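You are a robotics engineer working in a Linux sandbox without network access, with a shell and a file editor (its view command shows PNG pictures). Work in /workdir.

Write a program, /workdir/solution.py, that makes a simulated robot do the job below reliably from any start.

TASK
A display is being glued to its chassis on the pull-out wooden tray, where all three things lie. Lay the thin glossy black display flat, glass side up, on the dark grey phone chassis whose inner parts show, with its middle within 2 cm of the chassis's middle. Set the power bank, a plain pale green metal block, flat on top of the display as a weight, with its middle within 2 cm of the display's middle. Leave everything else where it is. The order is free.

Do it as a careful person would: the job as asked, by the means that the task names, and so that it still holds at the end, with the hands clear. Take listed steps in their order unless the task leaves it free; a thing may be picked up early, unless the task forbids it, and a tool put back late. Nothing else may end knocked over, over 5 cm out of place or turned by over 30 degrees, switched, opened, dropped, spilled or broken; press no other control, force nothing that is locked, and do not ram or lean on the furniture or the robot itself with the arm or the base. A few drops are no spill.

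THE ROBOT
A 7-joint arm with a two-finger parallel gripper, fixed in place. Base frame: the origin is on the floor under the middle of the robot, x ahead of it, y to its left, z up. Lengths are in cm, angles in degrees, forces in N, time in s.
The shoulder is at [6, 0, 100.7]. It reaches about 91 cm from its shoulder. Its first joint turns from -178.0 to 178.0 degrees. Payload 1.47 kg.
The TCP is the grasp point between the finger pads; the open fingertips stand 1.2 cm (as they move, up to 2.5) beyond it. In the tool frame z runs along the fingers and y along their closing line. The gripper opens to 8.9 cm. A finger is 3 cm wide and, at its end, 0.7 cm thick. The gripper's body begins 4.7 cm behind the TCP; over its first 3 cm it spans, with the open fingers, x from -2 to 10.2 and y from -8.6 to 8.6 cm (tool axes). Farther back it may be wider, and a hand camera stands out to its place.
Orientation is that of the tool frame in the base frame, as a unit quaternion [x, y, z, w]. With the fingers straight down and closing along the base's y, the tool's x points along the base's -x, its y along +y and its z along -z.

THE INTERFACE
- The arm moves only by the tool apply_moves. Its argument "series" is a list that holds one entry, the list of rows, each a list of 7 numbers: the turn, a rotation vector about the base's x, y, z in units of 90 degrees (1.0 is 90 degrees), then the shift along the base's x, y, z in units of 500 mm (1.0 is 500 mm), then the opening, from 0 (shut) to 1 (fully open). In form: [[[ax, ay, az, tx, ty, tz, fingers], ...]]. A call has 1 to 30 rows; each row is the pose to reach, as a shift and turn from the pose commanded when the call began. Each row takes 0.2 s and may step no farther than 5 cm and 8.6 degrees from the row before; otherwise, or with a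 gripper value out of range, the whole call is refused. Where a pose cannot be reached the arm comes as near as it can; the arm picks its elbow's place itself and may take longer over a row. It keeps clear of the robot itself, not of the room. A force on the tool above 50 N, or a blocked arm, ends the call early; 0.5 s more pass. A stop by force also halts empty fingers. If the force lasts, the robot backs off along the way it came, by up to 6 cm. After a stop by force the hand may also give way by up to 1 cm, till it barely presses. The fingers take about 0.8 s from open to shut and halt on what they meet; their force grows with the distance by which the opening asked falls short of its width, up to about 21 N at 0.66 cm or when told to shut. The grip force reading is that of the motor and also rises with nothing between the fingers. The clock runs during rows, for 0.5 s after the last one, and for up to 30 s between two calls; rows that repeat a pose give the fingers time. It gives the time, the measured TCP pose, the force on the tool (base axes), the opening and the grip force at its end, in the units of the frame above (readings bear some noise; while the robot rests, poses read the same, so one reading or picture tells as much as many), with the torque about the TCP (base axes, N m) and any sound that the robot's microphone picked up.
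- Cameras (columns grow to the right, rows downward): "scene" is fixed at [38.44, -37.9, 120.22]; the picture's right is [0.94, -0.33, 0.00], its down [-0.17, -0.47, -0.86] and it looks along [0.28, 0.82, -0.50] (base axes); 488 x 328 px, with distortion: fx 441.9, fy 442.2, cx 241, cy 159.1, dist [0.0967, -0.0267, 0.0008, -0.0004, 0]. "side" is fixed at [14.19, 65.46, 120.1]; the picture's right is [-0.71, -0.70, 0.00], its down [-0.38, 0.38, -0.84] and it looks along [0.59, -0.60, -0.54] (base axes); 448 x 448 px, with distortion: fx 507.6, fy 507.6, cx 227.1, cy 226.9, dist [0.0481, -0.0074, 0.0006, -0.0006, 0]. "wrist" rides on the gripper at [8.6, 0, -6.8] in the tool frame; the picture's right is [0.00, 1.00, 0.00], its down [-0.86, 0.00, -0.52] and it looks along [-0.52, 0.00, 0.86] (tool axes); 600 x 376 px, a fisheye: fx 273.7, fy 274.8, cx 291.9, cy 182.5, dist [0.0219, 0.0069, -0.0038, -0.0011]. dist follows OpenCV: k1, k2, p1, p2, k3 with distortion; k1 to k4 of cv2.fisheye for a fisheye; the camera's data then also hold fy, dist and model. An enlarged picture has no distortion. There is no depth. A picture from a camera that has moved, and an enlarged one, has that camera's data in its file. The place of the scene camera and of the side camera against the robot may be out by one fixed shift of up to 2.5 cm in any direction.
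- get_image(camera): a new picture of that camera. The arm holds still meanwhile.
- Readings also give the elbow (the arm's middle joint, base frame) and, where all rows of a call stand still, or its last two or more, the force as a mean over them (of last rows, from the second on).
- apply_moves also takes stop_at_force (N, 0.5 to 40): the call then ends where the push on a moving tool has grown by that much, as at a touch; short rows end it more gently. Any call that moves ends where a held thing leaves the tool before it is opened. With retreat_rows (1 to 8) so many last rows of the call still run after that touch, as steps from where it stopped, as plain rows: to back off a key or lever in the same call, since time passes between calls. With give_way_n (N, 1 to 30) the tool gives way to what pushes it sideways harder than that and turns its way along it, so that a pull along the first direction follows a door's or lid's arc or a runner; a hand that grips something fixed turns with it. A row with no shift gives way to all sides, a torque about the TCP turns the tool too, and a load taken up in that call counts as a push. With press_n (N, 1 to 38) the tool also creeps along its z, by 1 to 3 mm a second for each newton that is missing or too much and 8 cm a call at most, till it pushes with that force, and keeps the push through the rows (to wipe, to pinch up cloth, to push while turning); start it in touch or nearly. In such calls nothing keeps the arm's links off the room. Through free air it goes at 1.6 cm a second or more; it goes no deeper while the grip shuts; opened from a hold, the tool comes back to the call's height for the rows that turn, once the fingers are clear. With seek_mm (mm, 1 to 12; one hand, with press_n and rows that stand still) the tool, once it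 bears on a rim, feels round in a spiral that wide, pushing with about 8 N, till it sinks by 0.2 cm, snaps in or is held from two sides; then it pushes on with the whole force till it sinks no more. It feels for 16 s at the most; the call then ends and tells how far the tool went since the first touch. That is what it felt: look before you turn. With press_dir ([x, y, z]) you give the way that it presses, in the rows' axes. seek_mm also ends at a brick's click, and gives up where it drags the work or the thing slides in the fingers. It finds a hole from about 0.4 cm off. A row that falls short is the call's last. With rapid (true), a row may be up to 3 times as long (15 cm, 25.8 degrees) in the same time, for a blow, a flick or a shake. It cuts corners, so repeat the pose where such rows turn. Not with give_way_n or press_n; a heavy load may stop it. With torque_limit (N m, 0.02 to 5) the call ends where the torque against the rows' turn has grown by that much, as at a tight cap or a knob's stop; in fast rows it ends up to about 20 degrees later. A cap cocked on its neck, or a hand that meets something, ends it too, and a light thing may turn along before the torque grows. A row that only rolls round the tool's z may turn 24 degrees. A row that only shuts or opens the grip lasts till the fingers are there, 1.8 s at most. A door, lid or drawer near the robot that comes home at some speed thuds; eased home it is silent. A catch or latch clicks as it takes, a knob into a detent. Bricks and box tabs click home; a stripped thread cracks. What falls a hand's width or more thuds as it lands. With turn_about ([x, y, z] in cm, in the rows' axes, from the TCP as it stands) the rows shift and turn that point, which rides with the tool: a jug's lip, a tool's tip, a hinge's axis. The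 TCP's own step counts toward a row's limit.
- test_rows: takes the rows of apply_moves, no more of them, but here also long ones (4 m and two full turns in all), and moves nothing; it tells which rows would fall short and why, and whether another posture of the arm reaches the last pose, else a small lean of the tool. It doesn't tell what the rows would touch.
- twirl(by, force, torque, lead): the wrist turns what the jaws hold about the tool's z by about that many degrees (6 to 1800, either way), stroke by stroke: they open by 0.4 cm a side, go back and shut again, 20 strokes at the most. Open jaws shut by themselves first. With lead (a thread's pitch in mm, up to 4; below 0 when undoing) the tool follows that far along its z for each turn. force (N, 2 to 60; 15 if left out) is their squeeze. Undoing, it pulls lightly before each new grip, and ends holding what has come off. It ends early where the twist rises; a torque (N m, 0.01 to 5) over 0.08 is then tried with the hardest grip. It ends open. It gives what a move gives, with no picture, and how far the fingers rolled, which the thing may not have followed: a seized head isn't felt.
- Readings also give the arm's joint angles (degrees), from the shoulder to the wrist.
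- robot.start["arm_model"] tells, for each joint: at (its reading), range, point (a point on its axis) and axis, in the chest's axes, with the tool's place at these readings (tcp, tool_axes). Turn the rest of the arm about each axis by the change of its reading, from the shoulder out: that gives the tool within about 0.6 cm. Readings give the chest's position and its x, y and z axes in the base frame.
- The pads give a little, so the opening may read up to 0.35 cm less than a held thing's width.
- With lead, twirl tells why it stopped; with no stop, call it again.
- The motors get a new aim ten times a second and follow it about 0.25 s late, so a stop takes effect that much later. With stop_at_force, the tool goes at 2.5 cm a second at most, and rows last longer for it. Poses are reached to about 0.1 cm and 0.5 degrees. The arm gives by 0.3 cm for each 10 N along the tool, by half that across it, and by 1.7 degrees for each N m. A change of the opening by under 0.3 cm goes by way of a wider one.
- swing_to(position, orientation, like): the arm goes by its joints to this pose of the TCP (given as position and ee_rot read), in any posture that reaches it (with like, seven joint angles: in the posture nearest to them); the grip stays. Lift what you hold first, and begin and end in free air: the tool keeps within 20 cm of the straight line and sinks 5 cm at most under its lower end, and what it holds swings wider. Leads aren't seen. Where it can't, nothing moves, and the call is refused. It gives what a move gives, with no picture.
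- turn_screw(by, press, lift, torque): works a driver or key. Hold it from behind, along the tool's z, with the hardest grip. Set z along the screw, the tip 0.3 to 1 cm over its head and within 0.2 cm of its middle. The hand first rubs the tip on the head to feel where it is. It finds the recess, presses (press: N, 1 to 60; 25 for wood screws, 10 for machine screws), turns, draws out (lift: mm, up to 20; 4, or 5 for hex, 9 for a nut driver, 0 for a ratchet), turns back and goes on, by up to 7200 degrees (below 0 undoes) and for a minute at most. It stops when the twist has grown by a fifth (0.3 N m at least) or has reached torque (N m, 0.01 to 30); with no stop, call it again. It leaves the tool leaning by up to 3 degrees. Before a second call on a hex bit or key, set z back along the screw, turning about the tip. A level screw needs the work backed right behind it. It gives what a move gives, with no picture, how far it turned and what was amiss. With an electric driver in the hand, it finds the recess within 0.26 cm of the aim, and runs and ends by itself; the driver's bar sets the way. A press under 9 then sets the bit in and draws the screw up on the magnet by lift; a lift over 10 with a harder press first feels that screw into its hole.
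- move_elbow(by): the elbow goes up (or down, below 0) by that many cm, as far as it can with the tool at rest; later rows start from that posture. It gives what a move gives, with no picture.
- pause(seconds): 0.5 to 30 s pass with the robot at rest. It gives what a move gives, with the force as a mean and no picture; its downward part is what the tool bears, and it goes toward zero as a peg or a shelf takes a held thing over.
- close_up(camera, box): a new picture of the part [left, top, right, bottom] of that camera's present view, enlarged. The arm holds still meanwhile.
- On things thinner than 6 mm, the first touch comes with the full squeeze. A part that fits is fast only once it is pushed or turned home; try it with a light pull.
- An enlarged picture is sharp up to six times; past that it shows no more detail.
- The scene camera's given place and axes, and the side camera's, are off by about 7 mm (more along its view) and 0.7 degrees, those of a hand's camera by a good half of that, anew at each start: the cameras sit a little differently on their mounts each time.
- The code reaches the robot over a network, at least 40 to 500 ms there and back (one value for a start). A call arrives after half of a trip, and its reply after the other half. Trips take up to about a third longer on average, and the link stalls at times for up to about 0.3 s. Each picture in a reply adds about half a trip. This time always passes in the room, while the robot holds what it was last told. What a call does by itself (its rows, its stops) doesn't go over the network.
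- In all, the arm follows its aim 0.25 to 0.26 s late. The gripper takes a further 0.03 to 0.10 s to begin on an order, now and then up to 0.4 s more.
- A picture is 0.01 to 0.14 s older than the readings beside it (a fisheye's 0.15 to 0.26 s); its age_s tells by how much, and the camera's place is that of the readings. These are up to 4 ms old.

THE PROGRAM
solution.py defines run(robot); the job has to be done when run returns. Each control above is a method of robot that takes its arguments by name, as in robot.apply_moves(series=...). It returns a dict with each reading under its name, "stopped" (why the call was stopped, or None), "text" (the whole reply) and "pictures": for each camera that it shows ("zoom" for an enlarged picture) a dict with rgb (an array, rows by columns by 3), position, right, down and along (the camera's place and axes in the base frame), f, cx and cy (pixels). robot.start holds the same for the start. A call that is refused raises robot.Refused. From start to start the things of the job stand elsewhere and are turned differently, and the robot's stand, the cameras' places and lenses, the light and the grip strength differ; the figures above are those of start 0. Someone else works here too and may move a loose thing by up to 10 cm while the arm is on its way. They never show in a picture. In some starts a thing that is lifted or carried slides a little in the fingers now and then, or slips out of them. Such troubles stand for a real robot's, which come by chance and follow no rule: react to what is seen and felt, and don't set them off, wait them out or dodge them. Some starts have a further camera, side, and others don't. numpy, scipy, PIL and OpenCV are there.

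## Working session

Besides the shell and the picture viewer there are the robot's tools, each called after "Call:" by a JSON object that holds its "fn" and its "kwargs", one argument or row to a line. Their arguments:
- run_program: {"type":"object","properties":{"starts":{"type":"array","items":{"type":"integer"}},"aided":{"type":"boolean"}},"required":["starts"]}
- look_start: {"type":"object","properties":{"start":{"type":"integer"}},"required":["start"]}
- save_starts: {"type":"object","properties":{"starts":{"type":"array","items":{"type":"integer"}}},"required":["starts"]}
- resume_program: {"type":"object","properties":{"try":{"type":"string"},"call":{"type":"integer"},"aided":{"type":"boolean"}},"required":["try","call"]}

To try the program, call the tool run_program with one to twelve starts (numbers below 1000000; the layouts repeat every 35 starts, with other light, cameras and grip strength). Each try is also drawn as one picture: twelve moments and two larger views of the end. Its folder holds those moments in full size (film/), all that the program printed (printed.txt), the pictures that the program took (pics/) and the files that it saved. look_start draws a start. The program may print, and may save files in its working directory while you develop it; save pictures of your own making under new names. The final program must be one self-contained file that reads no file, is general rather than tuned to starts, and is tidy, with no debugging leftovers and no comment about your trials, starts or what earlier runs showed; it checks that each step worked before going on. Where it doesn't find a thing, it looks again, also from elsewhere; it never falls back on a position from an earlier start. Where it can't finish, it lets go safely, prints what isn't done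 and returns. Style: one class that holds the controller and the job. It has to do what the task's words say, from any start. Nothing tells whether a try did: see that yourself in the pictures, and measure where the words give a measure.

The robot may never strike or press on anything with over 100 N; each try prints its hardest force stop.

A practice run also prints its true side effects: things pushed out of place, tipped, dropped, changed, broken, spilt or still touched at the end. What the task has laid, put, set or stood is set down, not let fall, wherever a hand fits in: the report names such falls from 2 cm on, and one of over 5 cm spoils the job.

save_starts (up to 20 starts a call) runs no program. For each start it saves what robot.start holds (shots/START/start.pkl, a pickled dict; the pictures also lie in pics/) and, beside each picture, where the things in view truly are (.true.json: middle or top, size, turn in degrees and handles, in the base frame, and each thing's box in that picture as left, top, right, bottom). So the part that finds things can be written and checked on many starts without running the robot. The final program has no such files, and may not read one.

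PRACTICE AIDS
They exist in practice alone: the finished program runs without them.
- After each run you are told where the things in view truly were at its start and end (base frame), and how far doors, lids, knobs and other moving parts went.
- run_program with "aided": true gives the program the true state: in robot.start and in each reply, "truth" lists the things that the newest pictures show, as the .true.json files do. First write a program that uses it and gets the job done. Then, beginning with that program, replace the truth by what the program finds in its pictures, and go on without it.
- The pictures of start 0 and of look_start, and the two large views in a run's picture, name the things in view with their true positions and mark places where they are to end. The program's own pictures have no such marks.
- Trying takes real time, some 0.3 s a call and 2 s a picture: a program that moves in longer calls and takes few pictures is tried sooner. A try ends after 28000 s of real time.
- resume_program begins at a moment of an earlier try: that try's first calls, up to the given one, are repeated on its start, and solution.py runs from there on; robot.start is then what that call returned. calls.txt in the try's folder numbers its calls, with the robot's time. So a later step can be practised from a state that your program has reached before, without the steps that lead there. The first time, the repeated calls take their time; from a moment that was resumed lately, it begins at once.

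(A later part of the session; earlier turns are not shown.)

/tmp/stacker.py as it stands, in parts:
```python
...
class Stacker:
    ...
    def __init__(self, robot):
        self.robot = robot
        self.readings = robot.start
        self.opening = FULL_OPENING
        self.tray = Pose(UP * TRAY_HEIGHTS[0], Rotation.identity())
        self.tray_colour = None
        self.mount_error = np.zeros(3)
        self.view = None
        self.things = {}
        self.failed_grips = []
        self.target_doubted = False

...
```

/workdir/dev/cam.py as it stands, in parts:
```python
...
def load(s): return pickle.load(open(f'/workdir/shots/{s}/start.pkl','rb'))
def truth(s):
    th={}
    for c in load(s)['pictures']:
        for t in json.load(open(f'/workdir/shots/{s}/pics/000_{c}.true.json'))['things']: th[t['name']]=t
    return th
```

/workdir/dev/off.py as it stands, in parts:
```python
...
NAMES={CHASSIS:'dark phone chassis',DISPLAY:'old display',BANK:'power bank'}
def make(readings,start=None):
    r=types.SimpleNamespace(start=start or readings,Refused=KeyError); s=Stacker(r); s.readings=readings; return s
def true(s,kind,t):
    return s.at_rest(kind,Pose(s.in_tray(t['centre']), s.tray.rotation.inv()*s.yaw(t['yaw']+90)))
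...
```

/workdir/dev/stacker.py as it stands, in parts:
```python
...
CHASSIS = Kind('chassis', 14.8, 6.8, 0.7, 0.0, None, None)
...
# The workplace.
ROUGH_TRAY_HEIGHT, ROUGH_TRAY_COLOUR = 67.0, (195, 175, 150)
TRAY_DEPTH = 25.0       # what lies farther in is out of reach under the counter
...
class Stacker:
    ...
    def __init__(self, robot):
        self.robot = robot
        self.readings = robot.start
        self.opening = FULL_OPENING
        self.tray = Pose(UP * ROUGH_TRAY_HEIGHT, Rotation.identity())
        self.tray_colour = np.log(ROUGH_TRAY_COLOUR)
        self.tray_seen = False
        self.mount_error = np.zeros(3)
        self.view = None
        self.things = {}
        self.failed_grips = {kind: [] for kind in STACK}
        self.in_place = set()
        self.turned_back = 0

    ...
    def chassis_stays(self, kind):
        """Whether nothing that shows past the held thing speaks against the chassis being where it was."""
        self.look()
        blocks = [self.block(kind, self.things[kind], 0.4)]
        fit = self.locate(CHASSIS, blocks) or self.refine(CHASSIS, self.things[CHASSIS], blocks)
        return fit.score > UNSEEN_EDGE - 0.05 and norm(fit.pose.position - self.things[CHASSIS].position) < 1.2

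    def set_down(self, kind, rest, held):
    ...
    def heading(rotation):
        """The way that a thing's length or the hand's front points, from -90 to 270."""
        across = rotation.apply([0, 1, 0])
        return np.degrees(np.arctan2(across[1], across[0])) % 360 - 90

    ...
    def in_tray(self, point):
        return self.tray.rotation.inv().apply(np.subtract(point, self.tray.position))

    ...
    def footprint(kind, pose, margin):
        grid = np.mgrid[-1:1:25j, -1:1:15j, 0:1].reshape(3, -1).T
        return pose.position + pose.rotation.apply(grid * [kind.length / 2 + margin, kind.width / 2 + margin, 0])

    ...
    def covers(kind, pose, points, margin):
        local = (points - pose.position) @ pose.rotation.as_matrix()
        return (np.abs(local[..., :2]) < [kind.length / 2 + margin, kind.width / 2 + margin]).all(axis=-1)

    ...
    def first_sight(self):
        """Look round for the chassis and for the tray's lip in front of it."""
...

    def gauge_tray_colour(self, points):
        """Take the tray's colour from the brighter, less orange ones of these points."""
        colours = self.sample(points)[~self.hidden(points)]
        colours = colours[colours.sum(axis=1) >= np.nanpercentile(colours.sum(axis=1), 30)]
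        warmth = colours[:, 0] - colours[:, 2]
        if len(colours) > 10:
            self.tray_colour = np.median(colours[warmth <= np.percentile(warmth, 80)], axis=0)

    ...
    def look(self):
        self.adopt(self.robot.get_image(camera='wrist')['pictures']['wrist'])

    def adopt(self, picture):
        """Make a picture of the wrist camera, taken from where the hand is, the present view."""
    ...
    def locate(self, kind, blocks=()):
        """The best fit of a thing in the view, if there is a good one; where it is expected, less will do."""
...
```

View /workdir/dev/v.png

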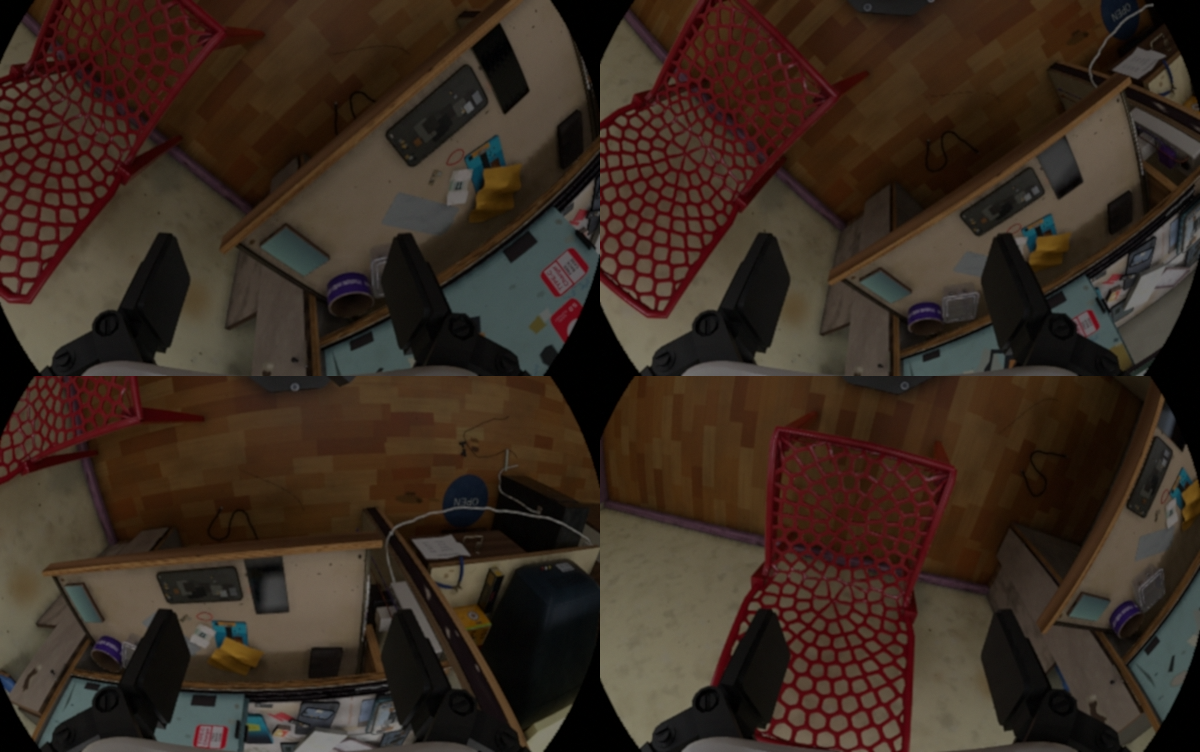

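```bash
cd /workdir/dev && cat > t_expo.py <<'E'
from off import *
R=[]
for k in [*range(20),*range(70,90),*range(105,125)]:
    st=cam.load(k); th=cam.truth(k); s=make(st); s.adopt(st['pictures']['wrist']); T=true(s,CHASSIS,th[NAMES[CHASSIS]])
    around=s.footprint(CHASSIS,T,4.0); s.gauge_tray_colour(around[~s.covers(CHASSIS,T,around,1.0)])
    c=s.tray_colour-np.log(ROUGH_TRAY_COLOUR); C=s.view.colours.reshape(-1,3); b=C.mean(1)
    row=[k,c.mean(),c[2]-c[0],c[1]-c[0]]+[np.percentile(b,p)-s.tray_colour.mean() for p in (80,90,95)]
    m=np.median(C[(b>np.percentile(b,85))&(b<np.percentile(b,95))],0)-s.tray_colour; row+=[m[2]-m[0],m[1]-m[0]]
    R.append(row)
R=np.array(R); np.set_printoptions(suppress=True,linewidth=150)
print('k bright blue green p80 p90 p95 dblue dgreen'); print(np.percentile(R,[0,5,50,95,100],axis=0).round(2)); print(R[np.argsort(R[:,1])][[0,1,2,3,4,-2,-1]].round(2)); print(R[np.argsort(R[:,2])][[0,1,-2,-1]].round(2))
E
python t_expo.py
```

```text
k bright blue green p80 p90 p95 dblue dgreen
[[  0.    -0.65  -0.12  -0.07  -0.47  -0.16  -0.01  -0.05  -0.04]
 [  2.95  -0.17  -0.09  -0.05  -0.28  -0.07   0.    -0.     0.  ]
 [ 79.5    0.02  -0.01  -0.02  -0.11   0.03   0.11   0.06   0.04]
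 [121.05   0.15   0.08   0.03   0.04   0.18   0.26   0.15   0.09]
 [124.     0.27   0.11   0.04   0.14   0.26   0.31   0.26   0.13]]
[[81.   -0.65 -0.05 -0.03 -0.04  0.03  0.12  0.1   0.06]
 [80.   -0.23 -0.04 -0.04  0.02  0.14  0.24  0.09  0.04]
 [ 1.   -0.23  0.03  0.01 -0.11  0.03  0.11  0.06  0.03]
 [73.   -0.17  0.03 -0.01 -0.08  0.12  0.2   0.11  0.07]
 [70.   -0.16 -0.03  0.    0.02  0.18  0.28  0.11  0.05]
 [17.    0.16 -0.01 -0.01 -0.33 -0.06  0.04 -0.01 -0.03]
 [85.    0.27  0.06  0.02 -0.17 -0.    0.07  0.03  0.01]]
[[  5.    -0.09  -0.12  -0.06  -0.28  -0.08  -0.01   0.05   0.04]
 [119.    -0.04  -0.1   -0.04   0.     0.13   0.18   0.06   0.03]
 [  6.     0.15   0.11   0.02  -0.19  -0.     0.06   0.03   0.02]
 [  3.    -0.03   0.11   0.04  -0.02   0.13   0.23   0.14   0.09]]
```

Call:
{"fn": "save_starts", "kwargs": {
  "starts": [140,141,142,143,144,145,146,147,148,149,150,151,152,153,154,155,156,157,158,159]
}}

```text
shots/140: start.pkl, pics/000_scene.true.json, pics/000_wrist.true.json, pics/000_side.true.json
shots/141: start.pkl, pics/000_scene.true.json, pics/000_wrist.true.json, pics/000_side.true.json
shots/142: start.pkl, pics/000_scene.true.json, pics/000_wrist.true.json, pics/000_side.true.json
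shots/143: start.pkl, pics/000_scene.true.json, pics/000_wrist.true.json, pics/000_side.true.json
shots/144: start.pkl, pics/000_scene.true.json, pics/000_wrist.true.json, pics/000_side.true.json
shots/145: start.pkl, pics/000_scene.true.json, pics/000_wrist.true.json, pics/000_side.true.json
shots/146: start.pkl, pics/000_scene.true.json, pics/000_wrist.true.json, pics/000_side.true.json
shots/147: start.pkl, pics/000_scene.true.json, pics/000_wrist.true.json, pics/000_side.true.json
shots/148: start.pkl, pics/000_scene.true.json, pics/000_wrist.true.json, pics/000_side.true.json
shots/149: start.pkl, pics/000_scene.true.json, pics/000_wrist.true.json, pics/000_side.true.json
shots/150: start.pkl, pics/000_scene.true.json, pics/000_wrist.true.json, pics/000_side.true.json
shots/151: start.pkl, pics/000_scene.true.json, pics/000_wrist.true.json, pics/000_side.true.json
shots/152: start.pkl, pics/000_scene.true.json, pics/000_wrist.true.json, pics/000_side.true.json
shots/153: start.pkl, pics/000_scene.true.json, pics/000_wrist.true.json, pics/000_side.true.json
shots/154: start.pkl, pics/000_scene.true.json, pics/000_wrist.true.json, pics/000_side.true.json
shots/155: start.pkl, pics/000_scene.true.json, pics/000_wrist.true.json, pics/000_side.true.json
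shots/156: start.pkl, pics/000_scene.true.json, pics/000_wrist.true.json, pics/000_side.true.json
shots/157: start.pkl, pics/000_scene.true.json, pics/000_wrist.true.json, pics/000_side.true.json
shots/158: start.pkl, pics/000_scene.true.json, pics/000_wrist.true.json, pics/000_side.true.json
shots/159: start.pkl, pics/000_scene.true.json, pics/000_wrist.true.json, pics/000_side.true.json
```

Call:
{"fn": "save_starts", "kwargs": {
  "starts": [175,176,177,178,179,180,181,182,183,184,185,186,187,188,189,190,191,192,193,194]
}}

```text
shots/175: start.pkl, pics/000_scene.true.json, pics/000_wrist.true.json, pics/000_side.true.json
shots/176: start.pkl, pics/000_scene.true.json, pics/000_wrist.true.json, pics/000_side.true.json
shots/177: start.pkl, pics/000_scene.true.json, pics/000_wrist.true.json, pics/000_side.true.json
shots/178: start.pkl, pics/000_scene.true.json, pics/000_wrist.true.json, pics/000_side.true.json
shots/179: start.pkl, pics/000_scene.true.json, pics/000_wrist.true.json, pics/000_side.true.json
shots/180: start.pkl, pics/000_scene.true.json, pics/000_wrist.true.json, pics/000_side.true.json
shots/181: start.pkl, pics/000_scene.true.json, pics/000_wrist.true.json, pics/000_side.true.json
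shots/182: start.pkl, pics/000_scene.true.json, pics/000_wrist.true.json, pics/000_side.true.json
shots/183: start.pkl, pics/000_scene.true.json, pics/000_wrist.true.json, pics/000_side.true.json
shots/184: start.pkl, pics/000_scene.true.json, pics/000_wrist.true.json, pics/000_side.true.json
shots/185: start.pkl, pics/000_scene.true.json, pics/000_wrist.true.json, pics/000_side.true.json
shots/186: start.pkl, pics/000_scene.true.json, pics/000_wrist.true.json, pics/000_side.true.json
shots/187: start.pkl, pics/000_scene.true.json, pics/000_wrist.true.json, pics/000_side.true.json
shots/188: start.pkl, pics/000_scene.true.json, pics/000_wrist.true.json, pics/000_side.true.json
shots/189: start.pkl, pics/000_scene.true.json, pics/000_wrist.true.json, pics/000_side.true.json
shots/190: start.pkl, pics/000_scene.true.json, pics/000_wrist.true.json, pics/000_side.true.json
shots/191: start.pkl, pics/000_scene.true.json, pics/000_wrist.true.json, pics/000_side.true.json
shots/192: start.pkl, pics/000_scene.true.json, pics/000_wrist.true.json, pics/000_side.true.json
shots/193: start.pkl, pics/000_scene.true.json, pics/000_wrist.true.json, pics/000_side.true.json
shots/194: start.pkl, pics/000_scene.true.json, pics/000_wrist.true.json, pics/000_side.true.json
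```

Call:
{"fn": "save_starts", "kwargs": {
  "starts": [210,211,212,213,214,215,216,217,218,219,220,221,222,223,224,225,226,227,228,229]
}}

```text
shots/210: start.pkl, pics/000_scene.true.json, pics/000_wrist.true.json, pics/000_side.true.json
shots/211: start.pkl, pics/000_scene.true.json, pics/000_wrist.true.json, pics/000_side.true.json
shots/212: start.pkl, pics/000_scene.true.json, pics/000_wrist.true.json, pics/000_side.true.json
shots/213: start.pkl, pics/000_scene.true.json, pics/000_wrist.true.json, pics/000_side.true.json
shots/214: start.pkl, pics/000_scene.true.json, pics/000_wrist.true.json, pics/000_side.true.json
shots/215: start.pkl, pics/000_scene.true.json, pics/000_wrist.true.json, pics/000_side.true.json
shots/216: start.pkl, pics/000_scene.true.json, pics/000_wrist.true.json, pics/000_side.true.json
shots/217: start.pkl, pics/000_scene.true.json, pics/000_wrist.true.json, pics/000_side.true.json
shots/218: start.pkl, pics/000_scene.true.json, pics/000_wrist.true.json, pics/000_side.true.json
shots/219: start.pkl, pics/000_scene.true.json, pics/000_wrist.true.json, pics/000_side.true.json
shots/220: start.pkl, pics/000_scene.true.json, pics/000_wrist.true.json, pics/000_side.true.json
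shots/221: start.pkl, pics/000_scene.true.json, pics/000_wrist.true.json, pics/000_side.true.json
shots/222: start.pkl, pics/000_scene.true.json, pics/000_wrist.true.json, pics/000_side.true.json
shots/223: start.pkl, pics/000_scene.true.json, pics/000_wrist.true.json, pics/000_side.true.json
shots/224: start.pkl, pics/000_scene.true.json, pics/000_wrist.true.json, pics/000_side.true.json
shots/225: start.pkl, pics/000_scene.true.json, pics/000_wrist.true.json, pics/000_side.true.json
shots/226: start.pkl, pics/000_scene.true.json, pics/000_wrist.true.json, pics/000_side.true.json
shots/227: start.pkl, pics/000_scene.true.json, pics/000_wrist.true.json, pics/000_side.true.json
shots/228: start.pkl, pics/000_scene.true.json, pics/000_wrist.true.json, pics/000_side.true.json
shots/229: start.pkl, pics/000_scene.true.json, pics/000_wrist.true.json, pics/000_side.true.json
```

Call:
{"fn": "save_starts", "kwargs": {
  "starts": [245,246,247,248,249,250,251,252,253,254,255,256,257,258,259,260,261,262,263,264]
}}

```text
shots/245: start.pkl, pics/000_scene.true.json, pics/000_wrist.true.json, pics/000_side.true.json
shots/246: start.pkl, pics/000_scene.true.json, pics/000_wrist.true.json, pics/000_side.true.json
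shots/247: start.pkl, pics/000_scene.true.json, pics/000_wrist.true.json, pics/000_side.true.json
shots/248: start.pkl, pics/000_scene.true.json, pics/000_wrist.true.json, pics/000_side.true.json
shots/249: start.pkl, pics/000_scene.true.json, pics/000_wrist.true.json, pics/000_side.true.json
shots/250: start.pkl, pics/000_scene.true.json, pics/000_wrist.true.json, pics/000_side.true.json
shots/251: start.pkl, pics/000_scene.true.json, pics/000_wrist.true.json, pics/000_side.true.json
shots/252: start.pkl, pics/000_scene.true.json, pics/000_wrist.true.json, pics/000_side.true.json
shots/253: start.pkl, pics/000_scene.true.json, pics/000_wrist.true.json, pics/000_side.true.json
shots/254: start.pkl, pics/000_scene.true.json, pics/000_wrist.true.json, pics/000_side.true.json
shots/255: start.pkl, pics/000_scene.true.json, pics/000_wrist.true.json, pics/000_side.true.json
shots/256: start.pkl, pics/000_scene.true.json, pics/000_wrist.true.json, pics/000_side.true.json
shots/257: start.pkl, pics/000_scene.true.json, pics/000_wrist.true.json, pics/000_side.true.json
shots/258: start.pkl, pics/000_scene.true.json, pics/000_wrist.true.json, pics/000_side.true.json
shots/259: start.pkl, pics/000_scene.true.json, pics/000_wrist.true.json, pics/000_side.true.json
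shots/260: start.pkl, pics/000_scene.true.json, pics/000_wrist.true.json, pics/000_side.true.json
shots/261: start.pkl, pics/000_scene.true.json, pics/000_wrist.true.json, pics/000_side.true.json
shots/262: start.pkl, pics/000_scene.true.json, pics/000_wrist.true.json, pics/000_side.true.json
shots/263: start.pkl, pics/000_scene.true.json, pics/000_wrist.true.json, pics/000_side.true.json
shots/264: start.pkl, pics/000_scene.true.json, pics/000_wrist.true.json, pics/000_side.true.json
```

```bash
cd /workdir/dev && python - <<'E'
s=open('stacker.py').read()
def rep(a,b):
    global s
    assert s.count(a)==1,(s.count(a),a)
    s=s.replace(a,b)
rep("ROUGH_TRAY_HEIGHT, ROUGH_TRAY_COLOUR = 67.0, (195, 175, 150)","ROUGH_TRAY_HEIGHT = 67.0")
rep("self.tray_colour = np.log(ROUGH_TRAY_COLOUR)","self.tray_colour = None")
rep("""            self.look()
            chassis = self.locate(CHASSIS)
            if chassis:
""","""            self.look()
            self.guess_tray_colour()
            chassis = self.locate(CHASSIS)
            if chassis:
""")
rep("""    def gauge_tray_colour(self, points):
""","""    def guess_tray_colour(self):
        \"\"\"The tray is among the brightest large surfaces in the view.\"\"\"
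        colours = self.view.colours.reshape(-1, 3)
        colours = colours[np.argsort(colours.sum(axis=1))]
        self.tray_colour = np.median(colours[round(0.85 * len(colours)):round(0.95 * len(colours))], axis=0)

    def gauge_tray_colour(self, points):
""")
open('stacker.py','w').write(s)
E
cat > t_first.py <<'E'
from off import *
from multiprocessing import Pool
def one(k):
    st=cam.load(k); th=cam.truth(k); s=make(st)
    fits=[]; o=s.locate
    s.locate=lambda *a: (fits.append(o(*a)),fits[-1])[1]
    s.look=lambda: s.adopt(st['pictures']['wrist'])
    try: s.first_sight(); ok=True
    except AttributeError: ok=False
    c=s.tray_colour-np.log((195,175,150)); g=cv2.cvtColor(st['pictures']['wrist']['rgb'],cv2.COLOR_RGB2GRAY).astype(np.float32)[60:300,120:480]
    noise=np.median(np.abs(g-cv2.blur(g,(3,3)))); sharp=np.percentile(np.abs(cv2.Laplacian(cv2.GaussianBlur(g,(0,0),.5),cv2.CV_32F)),99)/np.percentile(np.abs(cv2.Laplacian(cv2.GaussianBlur(g,(0,0),2),cv2.CV_32F)),99)
    p=s.in_tray(th[NAMES[CHASSIS]]['centre']) if NAMES[CHASSIS] in th else np.zeros(3)
    return [k,ok,fits[0].score if fits[0] else 0,s.heading(s.tray.rotation),p[0],c.mean(),c[2]-c[0],c[1]-c[0],noise/np.exp(c.mean()),sharp]
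if __name__=='__main__':
    K=[b+i for b in (0,70,105,140,175,210,245) for i in range(20)]
    R=np.array(Pool().map(one,K)); np.set_printoptions(suppress=True,linewidth=150); ok=R[:,1]>0
    print('k ok score head x bright blue green noise sharp'); print(R[~ok].round(2)); R=R[ok]; print(np.percentile(R,[0,5,50,95,100],axis=0).round(2))
    for c in (2,5,6,8,9): o=R[np.argsort(R[:,c])]; print(c,[(int(r[0]),float(r[c].round(2))) for r in o[[0,1,2,3,-3,-2,-1]]])
E
python t_first.py
```

```text
k ok score head x bright blue green noise sharp
[[ 12.     0.     0.     0.    60.8   -0.06   0.02   0.     0.83   5.67]
 [179.     0.     0.     0.    60.8   -0.04  -0.07  -0.02   0.81   3.99]
 [219.     0.     0.     0.    53.7   -0.06   0.04   0.02   0.82   7.33]
 [249.     0.     0.     0.    60.8    0.02  -0.02  -0.     0.76   5.62]
 [252.     0.     0.     0.    50.6    0.17   0.11   0.04   0.56   3.57]]
[[  0.     1.     0.7   43.67   2.95  -0.65  -0.12  -0.06   0.57   3.03]
 [  6.7    1.     0.78  44.45   4.39  -0.18  -0.09  -0.05   0.65   3.72]
 [148.     1.     0.89  45.08   5.25   0.    -0.01  -0.01   0.78   5.33]
 [257.3    1.     0.94  45.69   5.99   0.16   0.09   0.03   0.97   8.14]
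 [264.     1.     0.96  47.1    6.22   0.3    0.11   0.07   1.08   8.99]]
2 [(153, 0.7), (188, 0.73), (220, 0.73), (251, 0.74), (144, 0.95), (193, 0.95), (263, 0.96)]
5 [(81, -0.65), (1, -0.23), (80, -0.22), (256, -0.2), (212, 0.23), (85, 0.27), (156, 0.3)]
6 [(5, -0.12), (123, -0.1), (121, -0.1), (147, -0.09), (3, 0.11), (6, 0.11), (193, 0.11)]
8 [(216, 0.57), (85, 0.6), (227, 0.62), (114, 0.62), (70, 1.04), (81, 1.06), (151, 1.08)]
9 [(176, 3.03), (117, 3.31), (221, 3.46), (227, 3.53), (158, 8.5), (88, 8.54), (193, 8.99)]
```

```bash
cd /workdir/dev && cat stacker.py wrap_truth.py > ../solution.py
```

```text
(no output)
```

Call:
{"fn": "run_program", "kwargs": {
  "starts": [81,156,176,179,219,252],
  "aided": true
}}

```text
start 81: the program ran to its end; ended at 150 s after 69 calls; force stops 0; side effects: none; picture: runs/021_start81/film.png
truly, at the start (base frame, cm): old display middle [46.1, 33.4, 67.1], turned -45.0 degrees; dark phone chassis middle [53.7, 24.1, 67.3], turned 45.0 degrees; power bank middle [76.4, 5.3, 67.5], turned -45.0 degrees; stickered sliding door middle [75.6, 25.4, 88.0], slid to 0.0 (shut 27.0, open 0.0); inner sliding door middle [76.4, 26.8, 88.0], slid to 0.0 (shut 36.0, open 0.0); metal bracket middle [63.1, 25.8, 67.1], turned -100.0 degrees; rubber band middle [59.6, 28.4, 67.1]; display backing plate middle [70.1, 25.6, 67.0], turned -15.0 degrees; small parts bag middle [64.5, 30.6, 67.3]; clear box lid middle [80.1, 22.0, 70.6], turned -76.0 degrees; clear parts box middle [80.1, 22.0, 68.7], turned -76.0 degrees; pull-out tray middle [66.6, 32.4, 66.3], slid to 20.0 (shut 0.0, open 20.0); packing tape roll middle [86.7, 15.4, 69.2], turned -55.0 degrees; new display middle [63.3, 37.0, 67.1],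 turned -52.0 degrees; flex connector middle [62.2, 45.0, 78.1], turned 35.0 degrees; yellow cleaning cloth middle [65.8, 39.1, 67.9]
truly, at the end (base frame, cm): old display middle [53.7, 24.1, 67.8], turned 45.0 degrees; dark phone chassis middle [53.7, 24.1, 67.3], turned 45.0 degrees; power bank middle [53.9, 24.1, 68.5], turned 45.0 degrees; stickered sliding door middle [75.6, 25.4, 88.0], slid to 0.0 (shut 27.0, open 0.0); inner sliding door middle [76.4, 26.8, 88.0], slid to 0.0 (shut 36.0, open 0.0); rubber band middle [59.6, 28.4, 67.1]; metal bracket middle [63.1, 25.8, 67.1], turned -100.0 degrees; small parts bag middle [64.4, 30.5, 67.3]; flex connector middle [62.2, 45.0, 78.1], turned 35.0 degrees; display backing plate middle [70.1, 25.6, 67.0], turned -15.0 degrees; pull-out tray middle [66.6, 32.4, 66.3], slid to 20.0 (shut 0.0, open 20.0); new display middle [63.3, 37.0, 67.1], turned -52.0 degrees; yellow cleaning cloth middle [65.8, 39.1, 67.9]; red opening pick middle [63.7, 50.3, 78.0], turned -8.0 degrees; clear box lid middle [80.1, 22.0, 70.6], turned -76.0 degrees; scrap antenna bezel middle [57.3, 54.3, 78.7], turned -162.0 degrees
truly, parts that move: stickered sliding door slides from 270 (shut) to 0 (open) mm: 0 at the start, 0 to 0 on the way, 0 at the end; inner sliding door slides from 360 (shut) to 0 (open) mm: 0 at the start, 0 to 0 on the way, 0 at the end; pull-out tray slides from 0 (shut) to 200 (open) mm: 200 at the start, 200 to 200 on the way, 200 at the end; switch board rocker turns from -9 (shut) to 9 (open) degrees: -9 at the start, -9 to -9 on the way, -9 at the end; grey wicket flap turns from 0 (shut) to 88 (open) degrees: 0 at the start, 0 to 0 on the way, 0 at the end
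46s grasp disp [6.4, 13.5, 0.0] 0 [0.0, 0.0, 0.2, 0.0] lvl 0.04 op 6.18 F 22.9
Trouble: the display slipped out of the fingers.
50s    op 5.29 z 3.9 stopped in row 7: the held thing left the tool; th
87s grasp disp [8.7, 16.7, 0.0] 10 [0.0, 0.0, 0.2, 0.0] lvl 0.03 op 6.19 F 23.2
128s grasp powe [7.8, -27.8, 0.0] 0 [0.0, 0.0, 0.3, 8.0] lvl 0.04 op 6.21 F 23.6
146s    set power bank 0.6
Done: the display lies on the chassis, with the power bank on top.
149s RESULT d-c [0.  0.  0.5] b-d [0.2 0.  0.7] tilt [0, 0] level 66.97 cpu 30

start 156: the program ran to its end; ended at 161 s after 80 calls; force stops 0; side effects: none; picture: runs/021_start156/film.png
truly, at the start (base frame, cm): old display middle [49.8, 51.2, 67.1], turned -45.0 degrees; dark phone chassis middle [50.2, 34.7, 67.3], turned 45.0 degrees; power bank middle [66.2, 18.9, 67.5], turned -45.0 degrees; rubber band middle [56.1, 39.0, 67.1]; metal bracket middle [59.5, 36.5, 67.1], turned -100.0 degrees; flex connector middle [58.6, 55.6, 78.1], turned 35.0 degrees; small parts bag middle [61.0, 41.3, 67.3]; new display middle [59.8, 47.6, 67.1], turned -52.0 degrees
truly, at the end (base frame, cm): old display middle [50.1, 34.7, 67.8], turned 46.0 degrees; dark phone chassis middle [50.2, 34.7, 67.3], turned 45.0 degrees; power bank middle [50.1, 34.8, 68.5], turned 46.0 degrees; stickered sliding door middle [72.1, 36.0, 88.0], slid to 0.0 (shut 27.0, open 0.0); inner sliding door middle [72.9, 37.4, 88.0], slid to 0.0 (shut 36.0, open 0.0); rubber band middle [56.1, 39.0, 67.1]; metal bracket middle [59.5, 36.5, 67.1], turned -100.0 degrees; flex connector middle [58.6, 55.6, 78.1], turned 35.0 degrees; small parts bag middle [60.9, 41.2, 67.3]; display backing plate middle [66.6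, 36.2, 67.0], turned -15.0 degrees; new display middle [59.8, 47.6, 67.1], turned -52.0 degrees; pull-out tray middle [63.1, 43.0, 66.3], slid to 20.0 (shut 0.0, open 20.0); yellow cleaning cloth middle [62.3, 49.7, 67.9]; red opening pick middle [60.2, 60.9, 78.0], turned -8.0 degrees; clear box lid middle [76.6, 32.7, 70.6], turned -76.0 degrees; scrap antenna bezel middle [53.8, 64.9, 78.7], turned -162.0 degrees
truly, parts that move: stickered sliding door slides from 270 (shut) to 0 (open) mm: 0 at the start, 0 to 0 on the way, 0 at the end; pull-out tray slides from 0 (shut) to 200 (open) mm: 200 at the start, 200 to 200 on the way, 200 at the end; inner sliding door slides from 360 (shut) to 0 (open) mm: 0 at the start, 0 to 0 on the way, 0 at the end; switch board rocker turns from -9 (shut) to 9 (open) degrees: -9 at the start, -9 to -9 on the way, -9 at the end
Trouble: something lies where the tray was to be felt.
14s    op 0.01 z 7.0 None
Trouble: something lies where the tray was to be felt.
24s    op 0.0 z 7.0 None
Trouble: something lies where the tray was to be felt.
34s    op 0.01 z 7.3 None
Trouble: something lies where the tray was to be felt.
43s    op 0.0 z 7.0 None
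Trouble: something lies where the tray was to be felt.
53s    op 0.02 z 6.9 None
96s grasp disp [16.5, 12.7, 0.0] 0 [-1.6, 0.0, 0.2, 16.0] lvl 0.06 op 6.21 F 25.0
139s grasp powe [5.0, -21.7, 0.0] 0 [0.0, 0.0, 0.3, 0.0] lvl 0.04 op 6.23 F 24.2
Done: the display lies on the chassis, with the power bank on top.
160s RESULT d-c [-0.1  0.   0.5] b-d [0.  0.1 0.7] tilt [0, 0] level 66.98 cpu 26

start 176: the program ran to its end; ended at 103 s after 50 calls; force stops 0; side effects: none; picture: runs/021_start176/film.png
truly, at the start (base frame, cm): old display middle [42.6, 43.7, 67.1], turned -45.0 degrees; dark phone chassis middle [46.7, 31.1, 67.3], turned 45.0 degrees; power bank middle [63.7, 14.4, 67.5], turned -45.0 degrees; switch board rocker middle [32.5, 71.9, 71.5], turned to -9.0 degrees (shut -9.0, open 9.0)
truly, at the end (base frame, cm): old display middle [46.4, 31.2, 67.8], turned 45.0 degrees; dark phone chassis middle [46.7, 31.1, 67.3], turned 45.0 degrees; power bank middle [46.2, 31.3, 68.5], turned 45.0 degrees; stickered sliding door middle [68.6, 32.4, 88.0], slid to 0.0 (shut 27.0, open 0.0); inner sliding door middle [69.3, 33.8, 88.0], slid to 0.0 (shut 36.0, open 0.0); rubber band middle [52.6, 35.4, 67.1]; metal bracket middle [56.0, 32.9, 67.1], turned -100.0 degrees; small parts bag middle [57.4, 37.7, 67.3]; flex connector middle [55.1, 52.1, 78.1], turned 34.0 degrees; display backing plate middle [63.0, 32.6, 67.0], turned -15.0 degrees; pull-out tray middle [59.6, 39.4, 66.3], slid to 20.0 (shut 0.0, open 20.0); new display middle [56.3, 44.1, 67.1], turned -52.0 degrees; yellow cleaning cloth middle [58.7, 46.1, 67.9]; red opening pick middle [56.7, 57.3, 78.0], turned -8.0 degrees; clear box lid middle [73.1,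 29.1, 70.6], turned -76.0 degrees; scrap antenna bezel middle [50.3, 61.3, 78.7], turned -162.0 degrees
truly, parts that move: switch board rocker turns from -9 (shut) to 9 (open) degrees: -9 at the start, -9 to -9 on the way, -9 at the end; stickered sliding door slides from 270 (shut) to 0 (open) mm: 0 at the start, 0 to 0 on the way, 0 at the end; inner sliding door slides from 360 (shut) to 0 (open) mm: 0 at the start, 0 to 0 on the way, 0 at the end; pull-out tray slides from 0 (shut) to 200 (open) mm: 200 at the start, 200 to 200 on the way, 200 at the end
43s grasp disp [11.2, 12.9, 0.0] 0 [0.0, 0.0, 0.2, 0.0] lvl 0.04 op 6.21 F 22.3
82s grasp powe [5.4, -22.8, 0.0] 0 [0.0, 0.0, 0.3, 0.0] lvl 0.03 op 6.24 F 23.2
Done: the display lies on the chassis, with the power bank on top.
103s RESULT d-c [-0.3  0.1  0.5] b-d [-0.2  0.1  0.7] tilt [0, 0] level 66.98 cpu 19

start 179: the program ran to its end; ended at 126 s after 55 calls; force stops 0; side effects: none; picture: runs/021_start179/film.png
truly, at the start (base frame, cm): old display middle [51.5, 52.8, 67.1], turned -45.0 degrees; dark phone chassis middle [60.8, 31.1, 67.3], turned 45.0 degrees; power bank middle [82.0, 14.2, 67.5], turned -45.0 degrees
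truly, at the end (base frame, cm): old display middle [61.0, 31.3, 67.8], turned 45.0 degrees; dark phone chassis middle [60.8, 31.1, 67.3], turned 45.0 degrees; power bank middle [61.4, 31.5, 68.5], turned 45.0 degrees; stickered sliding door middle [82.7, 32.4, 88.0], slid to 0.0 (shut 27.0, open 0.0); inner sliding door middle [83.5, 33.9, 88.0], slid to 0.0 (shut 36.0, open 0.0); rubber band middle [66.7, 35.4, 67.1]; metal bracket middle [70.1, 32.9, 67.1], turned -100.0 degrees; small parts bag middle [71.4, 37.6, 67.3]; flex connector middle [69.2, 52.1, 78.1], turned 35.0 degrees; display backing plate middle [77.2, 32.6, 67.0], turned -15.0 degrees; new display middle [70.4, 44.1, 67.1], turned -52.0 degrees; pull-out tray middle [73.7, 39.4, 66.3], slid to 20.0 (shut 0.0, open 20.0); yellow cleaning cloth middle [72.9, 46.1, 67.9]; red opening pick middle [70.8, 57.3, 78.0], turned -8.0 degrees; clear box lid middle [87.2, 29.1, 70.6], turned -76.0 degrees; scrap antenna bezel middle [64.4, 61.3, 78.7], turned -162.0 degrees
truly, parts that move: stickered sliding door slides from 270 (shut) to 0 (open) mm: 0 at the start, 0 to 0 on the way, 0 at the end; pull-out tray slides from 0 (shut) to 200 (open) mm: 200 at the start, 200 to 200 on the way, 200 at the end; inner sliding door slides from 360 (shut) to 0 (open) mm: 0 at the start, 0 to 0 on the way, 0 at the end; switch board rocker turns from -9 (shut) to 9 (open) degrees: -9 at the start, -9 to -9 on the way, -9 at the end
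50s grasp disp [13.9, 23.1, 0.0] 0 [-0.8, 0.0, 0.2, 0.0] lvl 0.04 op 6.18 F 23.4
103s grasp powe [7.2, -19.3, 0.0] 0 [0.0, 0.0, 0.3, 16.0] lvl 0.02 op 6.2 F 24.2
Done: the display lies on the chassis, with the power bank on top.
126s RESULT d-c [0.2 0.2 0.5] b-d [0.4 0.2 0.7] tilt [0, 0] level 66.99 cpu 21

start 219: the program ran to its end; ended at 113 s after 55 calls; force stops 0; side effects: none; picture: runs/021_start219/film.png
truly, at the start (base frame, cm): old display middle [53.2, 48.7, 67.1], turned -45.0 degrees; dark phone chassis middle [53.7, 31.1, 67.3], turned 45.0 degrees; power bank middle [76.8, 11.9, 67.5], turned -45.0 degrees; rubber band middle [59.6, 35.4, 67.1]; metal bracket middle [63.1, 32.9, 67.1], turned -100.0 degrees; stickered sliding door middle [75.6, 32.4, 88.0], slid to 0.0 (shut 27.0, open 0.0); small parts bag middle [64.5, 37.7, 67.3]; display backing plate middle [70.1, 32.6, 67.0], turned -15.0 degrees; inner sliding door middle [76.4, 33.9, 88.0], slid to 0.0 (shut 36.0, open 0.0)
truly, at the end (base frame, cm): old display middle [53.9, 31.2, 67.8], turned 45.0 degrees; dark phone chassis middle [53.7, 31.1, 67.3], turned 45.0 degrees; power bank middle [53.8, 31.0, 68.5], turned 45.0 degrees; stickered sliding door middle [75.6, 32.4, 88.0], slid to 0.0 (shut 27.0, open 0.0); inner sliding door middle [76.4, 33.9, 88.0], slid to 0.0 (shut 36.0, open 0.0); rubber band middle [59.6, 35.4, 67.1]; metal bracket middle [63.1, 32.9, 67.1], turned -100.0 degrees; flex connector middle [62.2, 52.1, 78.1], turned 35.0 degrees; small parts bag middle [64.5, 37.7, 67.3]; display backing plate middle [70.1, 32.6, 67.0], turned -15.0 degrees; new display middle [63.3, 44.1, 67.1], turned -52.0 degrees; pull-out tray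 middle [66.6, 39.4, 66.3], slid to 20.0 (shut 0.0, open 20.0); yellow cleaning cloth middle [65.8, 46.1, 67.9]; red opening pick middle [63.7, 57.3, 78.0], turned -8.0 degrees; camera module middle [77.3, 29.9, 67.6], turned -45.0 degrees; scrap antenna bezel middle [57.3, 61.3, 78.7], turned -162.0 degrees
truly, parts that move: stickered sliding door slides from 270 (shut) to 0 (open) mm: 0 at the start, 0 to 0 on the way, 0 at the end; inner sliding door slides from 360 (shut) to 0 (open) mm: 0 at the start, 0 to 0 on the way, 0 at the end; pull-out tray slides from 0 (shut) to 200 (open) mm: 200 at the start, 200 to 200 on the way, 200 at the end; switch board rocker turns from -9 (shut) to 9 (open) degrees: -9 at the start, -9 to -9 on the way, -9 at the end
45s grasp disp [17.3, 13.0, 0.0] 0 [-3.9, 0.0, 0.2, 0.0] lvl 0.04 op 6.24 F 23.1
92s grasp powe [10.6, -24.2, 0.0] 0 [0.0, 0.0, 0.3, 8.0] lvl 0.02 op 6.23 F 23.7
Done: the display lies on the chassis, with the power bank on top.
113s RESULT d-c [0.2 0.1 0.5] b-d [-0.1 -0.2  0.7] tilt [0, 0] level 66.98 cpu 21

start 252: the program ran to its end; ended at 776 s after 256 calls; force stops 0; side effects: none; picture: runs/021_start252/film.png
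truly, at the start (base frame, cm): old display middle [44.9, 44.6, 67.1], turned -45.0 degrees; dark phone chassis middle [50.6, 32.2, 67.3], turned -134.0 degrees; power bank middle [70.4, 17.0, 67.5], turned -45.0 degrees; rubber band middle [59.6, 35.4, 67.1]; metal bracket middle [63.1, 32.9, 67.1], turned -100.0 degrees; small parts bag middle [64.6, 37.7, 67.3]; new display middle [63.3, 44.1, 67.1], turned -52.0 degrees; stickered sliding door middle [75.6, 32.4, 88.0], slid to 0.0 (shut 27.0, open 0.0); pull-out tray middle [66.7, 39.4, 66.3], slid to 20.0 (shut 0.0, open 20.0); scrap antenna bezel middle [57.4, 61.3, 78.7], turned -162.0 degrees; yellow cleaning cloth middle [65.8, 46.1, 67.9]; display backing plate middle [70.1, 32.6, 67.0], turned -15.0 degrees; red opening pick middle [63.8, 57.3, 78.0], turned -8.0 degrees; speaker module middle [62.8, 61.5, 78.7], turned 2.0 degrees; phone case middle [60.3, 63.5, 78.2], turned -55.0 degrees; flip cover middle [54.7, 61.9, 67.6], turned -52.0 degrees
truly, at the end (base frame, cm): old display middle [49.3, 35.6, 67.8], turned 47.0 degrees; dark phone chassis middle [50.6, 32.2, 67.3], turned -134.0 degrees; power bank middle [70.4, 17.0, 67.5], turned -45.0 degrees; stickered sliding door middle [75.6, 32.4, 88.0], slid to 0.0 (shut 27.0, open 0.0); inner sliding door middle [76.4, 33.8, 88.0], slid to 0.0 (shut 36.0, open 0.0); rubber band middle [59.6, 35.4, 67.1]; metal bracket middle [63.1, 32.9, 67.1], turned -100.0 degrees; flex connector middle [62.2, 52.1, 78.1], turned 34.0 degrees; small parts bag middle [64.5, 37.6, 67.3]; display backing plate middle [70.1, 32.6, 67.0], turned -15.0 degrees; new display middle [63.3, 44.1, 67.1], turned -52.0 degrees; pull-out tray middle [66.7, 39.4, 66.3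], slid to 20.0 (shut 0.0, open 20.0); yellow cleaning cloth middle [65.8, 46.1, 67.9]; red opening pick middle [63.8, 57.3, 78.0], turned -8.0 degrees; camera module middle [77.4, 29.9, 67.6], turned -45.0 degrees; clear box lid middle [80.1, 29.1, 70.6], turned -76.0 degrees
truly, parts that move: stickered sliding door slides from 270 (shut) to 0 (open) mm: 0 at the start, 0 to 0 on the way, 0 at the end; pull-out tray slides from 0 (shut) to 200 (open) mm: 200 at the start, 200 to 200 on the way, 200 at the end; inner sliding door slides from 360 (shut) to 0 (open) mm: 0 at the start, 0 to 0 on the way, 0 at the end; switch board rocker turns from -9 (shut) to 9 (open) degrees: -9 at the start, -9 to -9 on the way, -9 at the end
453s    op 7.08 z 5.3 None
461s survey 1 chas(0.2,-0.8,-0) disp(0.2,0.4,0) powe(-0.4,-0.8,0)
Trouble: the display is no longer in sight.
476s    op 7.08 z 5.3 None
483s survey 1 chas(0.2,-0.8,-0) disp(0.2,0.4,-0) powe(-0.4,-0.8,0)
492s sight disp(-0.4,-0.0,-0)
Trouble: the display is no longer in sight.
498s    op 7.07 z 5.5 None
506s survey 1 chas(0.2,-0.6,0) disp(-0.0,0.4,-1) powe(-0.4,-0.9,0)
514s sight disp(-0.5,-0.1,0)
Trouble: the display is no longer in sight.
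521s    op 7.08 z 5.4 None
528s survey 1 chas(0.3,-0.6,-0) disp(-0.1,0.4,-0) powe(-0.4,-0.9,0)
537s sight disp(-0.4,-0.1,-0)
Trouble: the display is no longer in sight.
543s    op 7.09 z 5.3 None
551s survey 1 chas(0.3,-0.7,-0) disp(0.2,0.4,0) powe(-0.4,-0.9,0)
559s sight disp(-0.4,-0.1,0)
Trouble: the display is no longer in sight.
566s    op 7.1 z 5.3 None
574s survey 1 chas(0.2,-0.6,-0) disp(0.2,0.4,0) powe(-0.4,-0.8,0)
582s sight disp(-0.5,-0.1,-0)
Trouble: the display is no longer in sight.
588s    op 7.08 z 5.3 None
596s survey 1 chas(0.3,-0.8,0) disp(-0.0,0.4,-1) powe(-0.4,-0.9,0)
604s sight disp(-0.4,-0.0,0)
Trouble: the display is no longer in sight.
610s    op 7.09 z 5.3 None
618s survey 1 chas(0.3,-0.8,0) disp(0.2,0.4,-0) powe(-0.4,-0.9,0)
627s sight disp(-0.5,-0.1,-0)
Trouble: the display is no longer in sight.
633s    op 7.07 z 5.0 None
641s survey 1 chas(0.3,-0.6,-1) disp(0.1,0.4,0) powe(-0.3,-0.9,0)
649s sight disp(-0.5,-0.0,0)
Trouble: the display is no longer in sight.
656s    op 7.07 z 5.2 None
663s survey 1 chas(0.3,-0.8,-0) disp(-0.1,0.4,0) powe(-0.4,-0.9,0)
672s sight disp(-0.5,-0.1,0)
Trouble: the display is no longer in sight.
678s    op 7.1 z 5.3 None
686s survey 1 chas(0.3,-0.7,-0) disp(-0.0,0.4,-0) powe(-0.4,-0.8,0)
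694s sight disp(-0.4,-0.1,-0)
Trouble: the display is no longer in sight.
701s    op 7.05 z 5.3 None
708s survey 1 chas(0.3,-0.6,-0) disp(0.1,0.4,-0) powe(-0.4,-0.9,0)
717s sight disp(-0.5,-0.1,1)
Trouble: the display is no longer in sight.
723s    op 7.07 z 5.5 None
731s survey 1 chas(0.3,-0.6,-1) disp(0.2,0.4,0) powe(-0.3,-0.9,0)
Trouble: the display is no longer in sight.
745s    op 7.07 z 5.4 None
753s survey 1 chas(0.3,-0.6,0) disp(0.2,0.4,-0) powe(-0.3,-0.9,0)
761s sight disp(-0.5,-0.1,-0)
Trouble: the display is no longer in sight.
768s    op 7.07 z 5.3 None
775s survey 1 chas(0.3,-0.7,-1) disp(0.1,0.4,0) powe(-0.4,-0.9,0)
Not done: the display is not in place.
775s RESULT d-c [-1.3  3.4  0.5] b-d [ 21.1 -18.6  -0.3] tilt [0, 0] level 66.98 cpu 220
```

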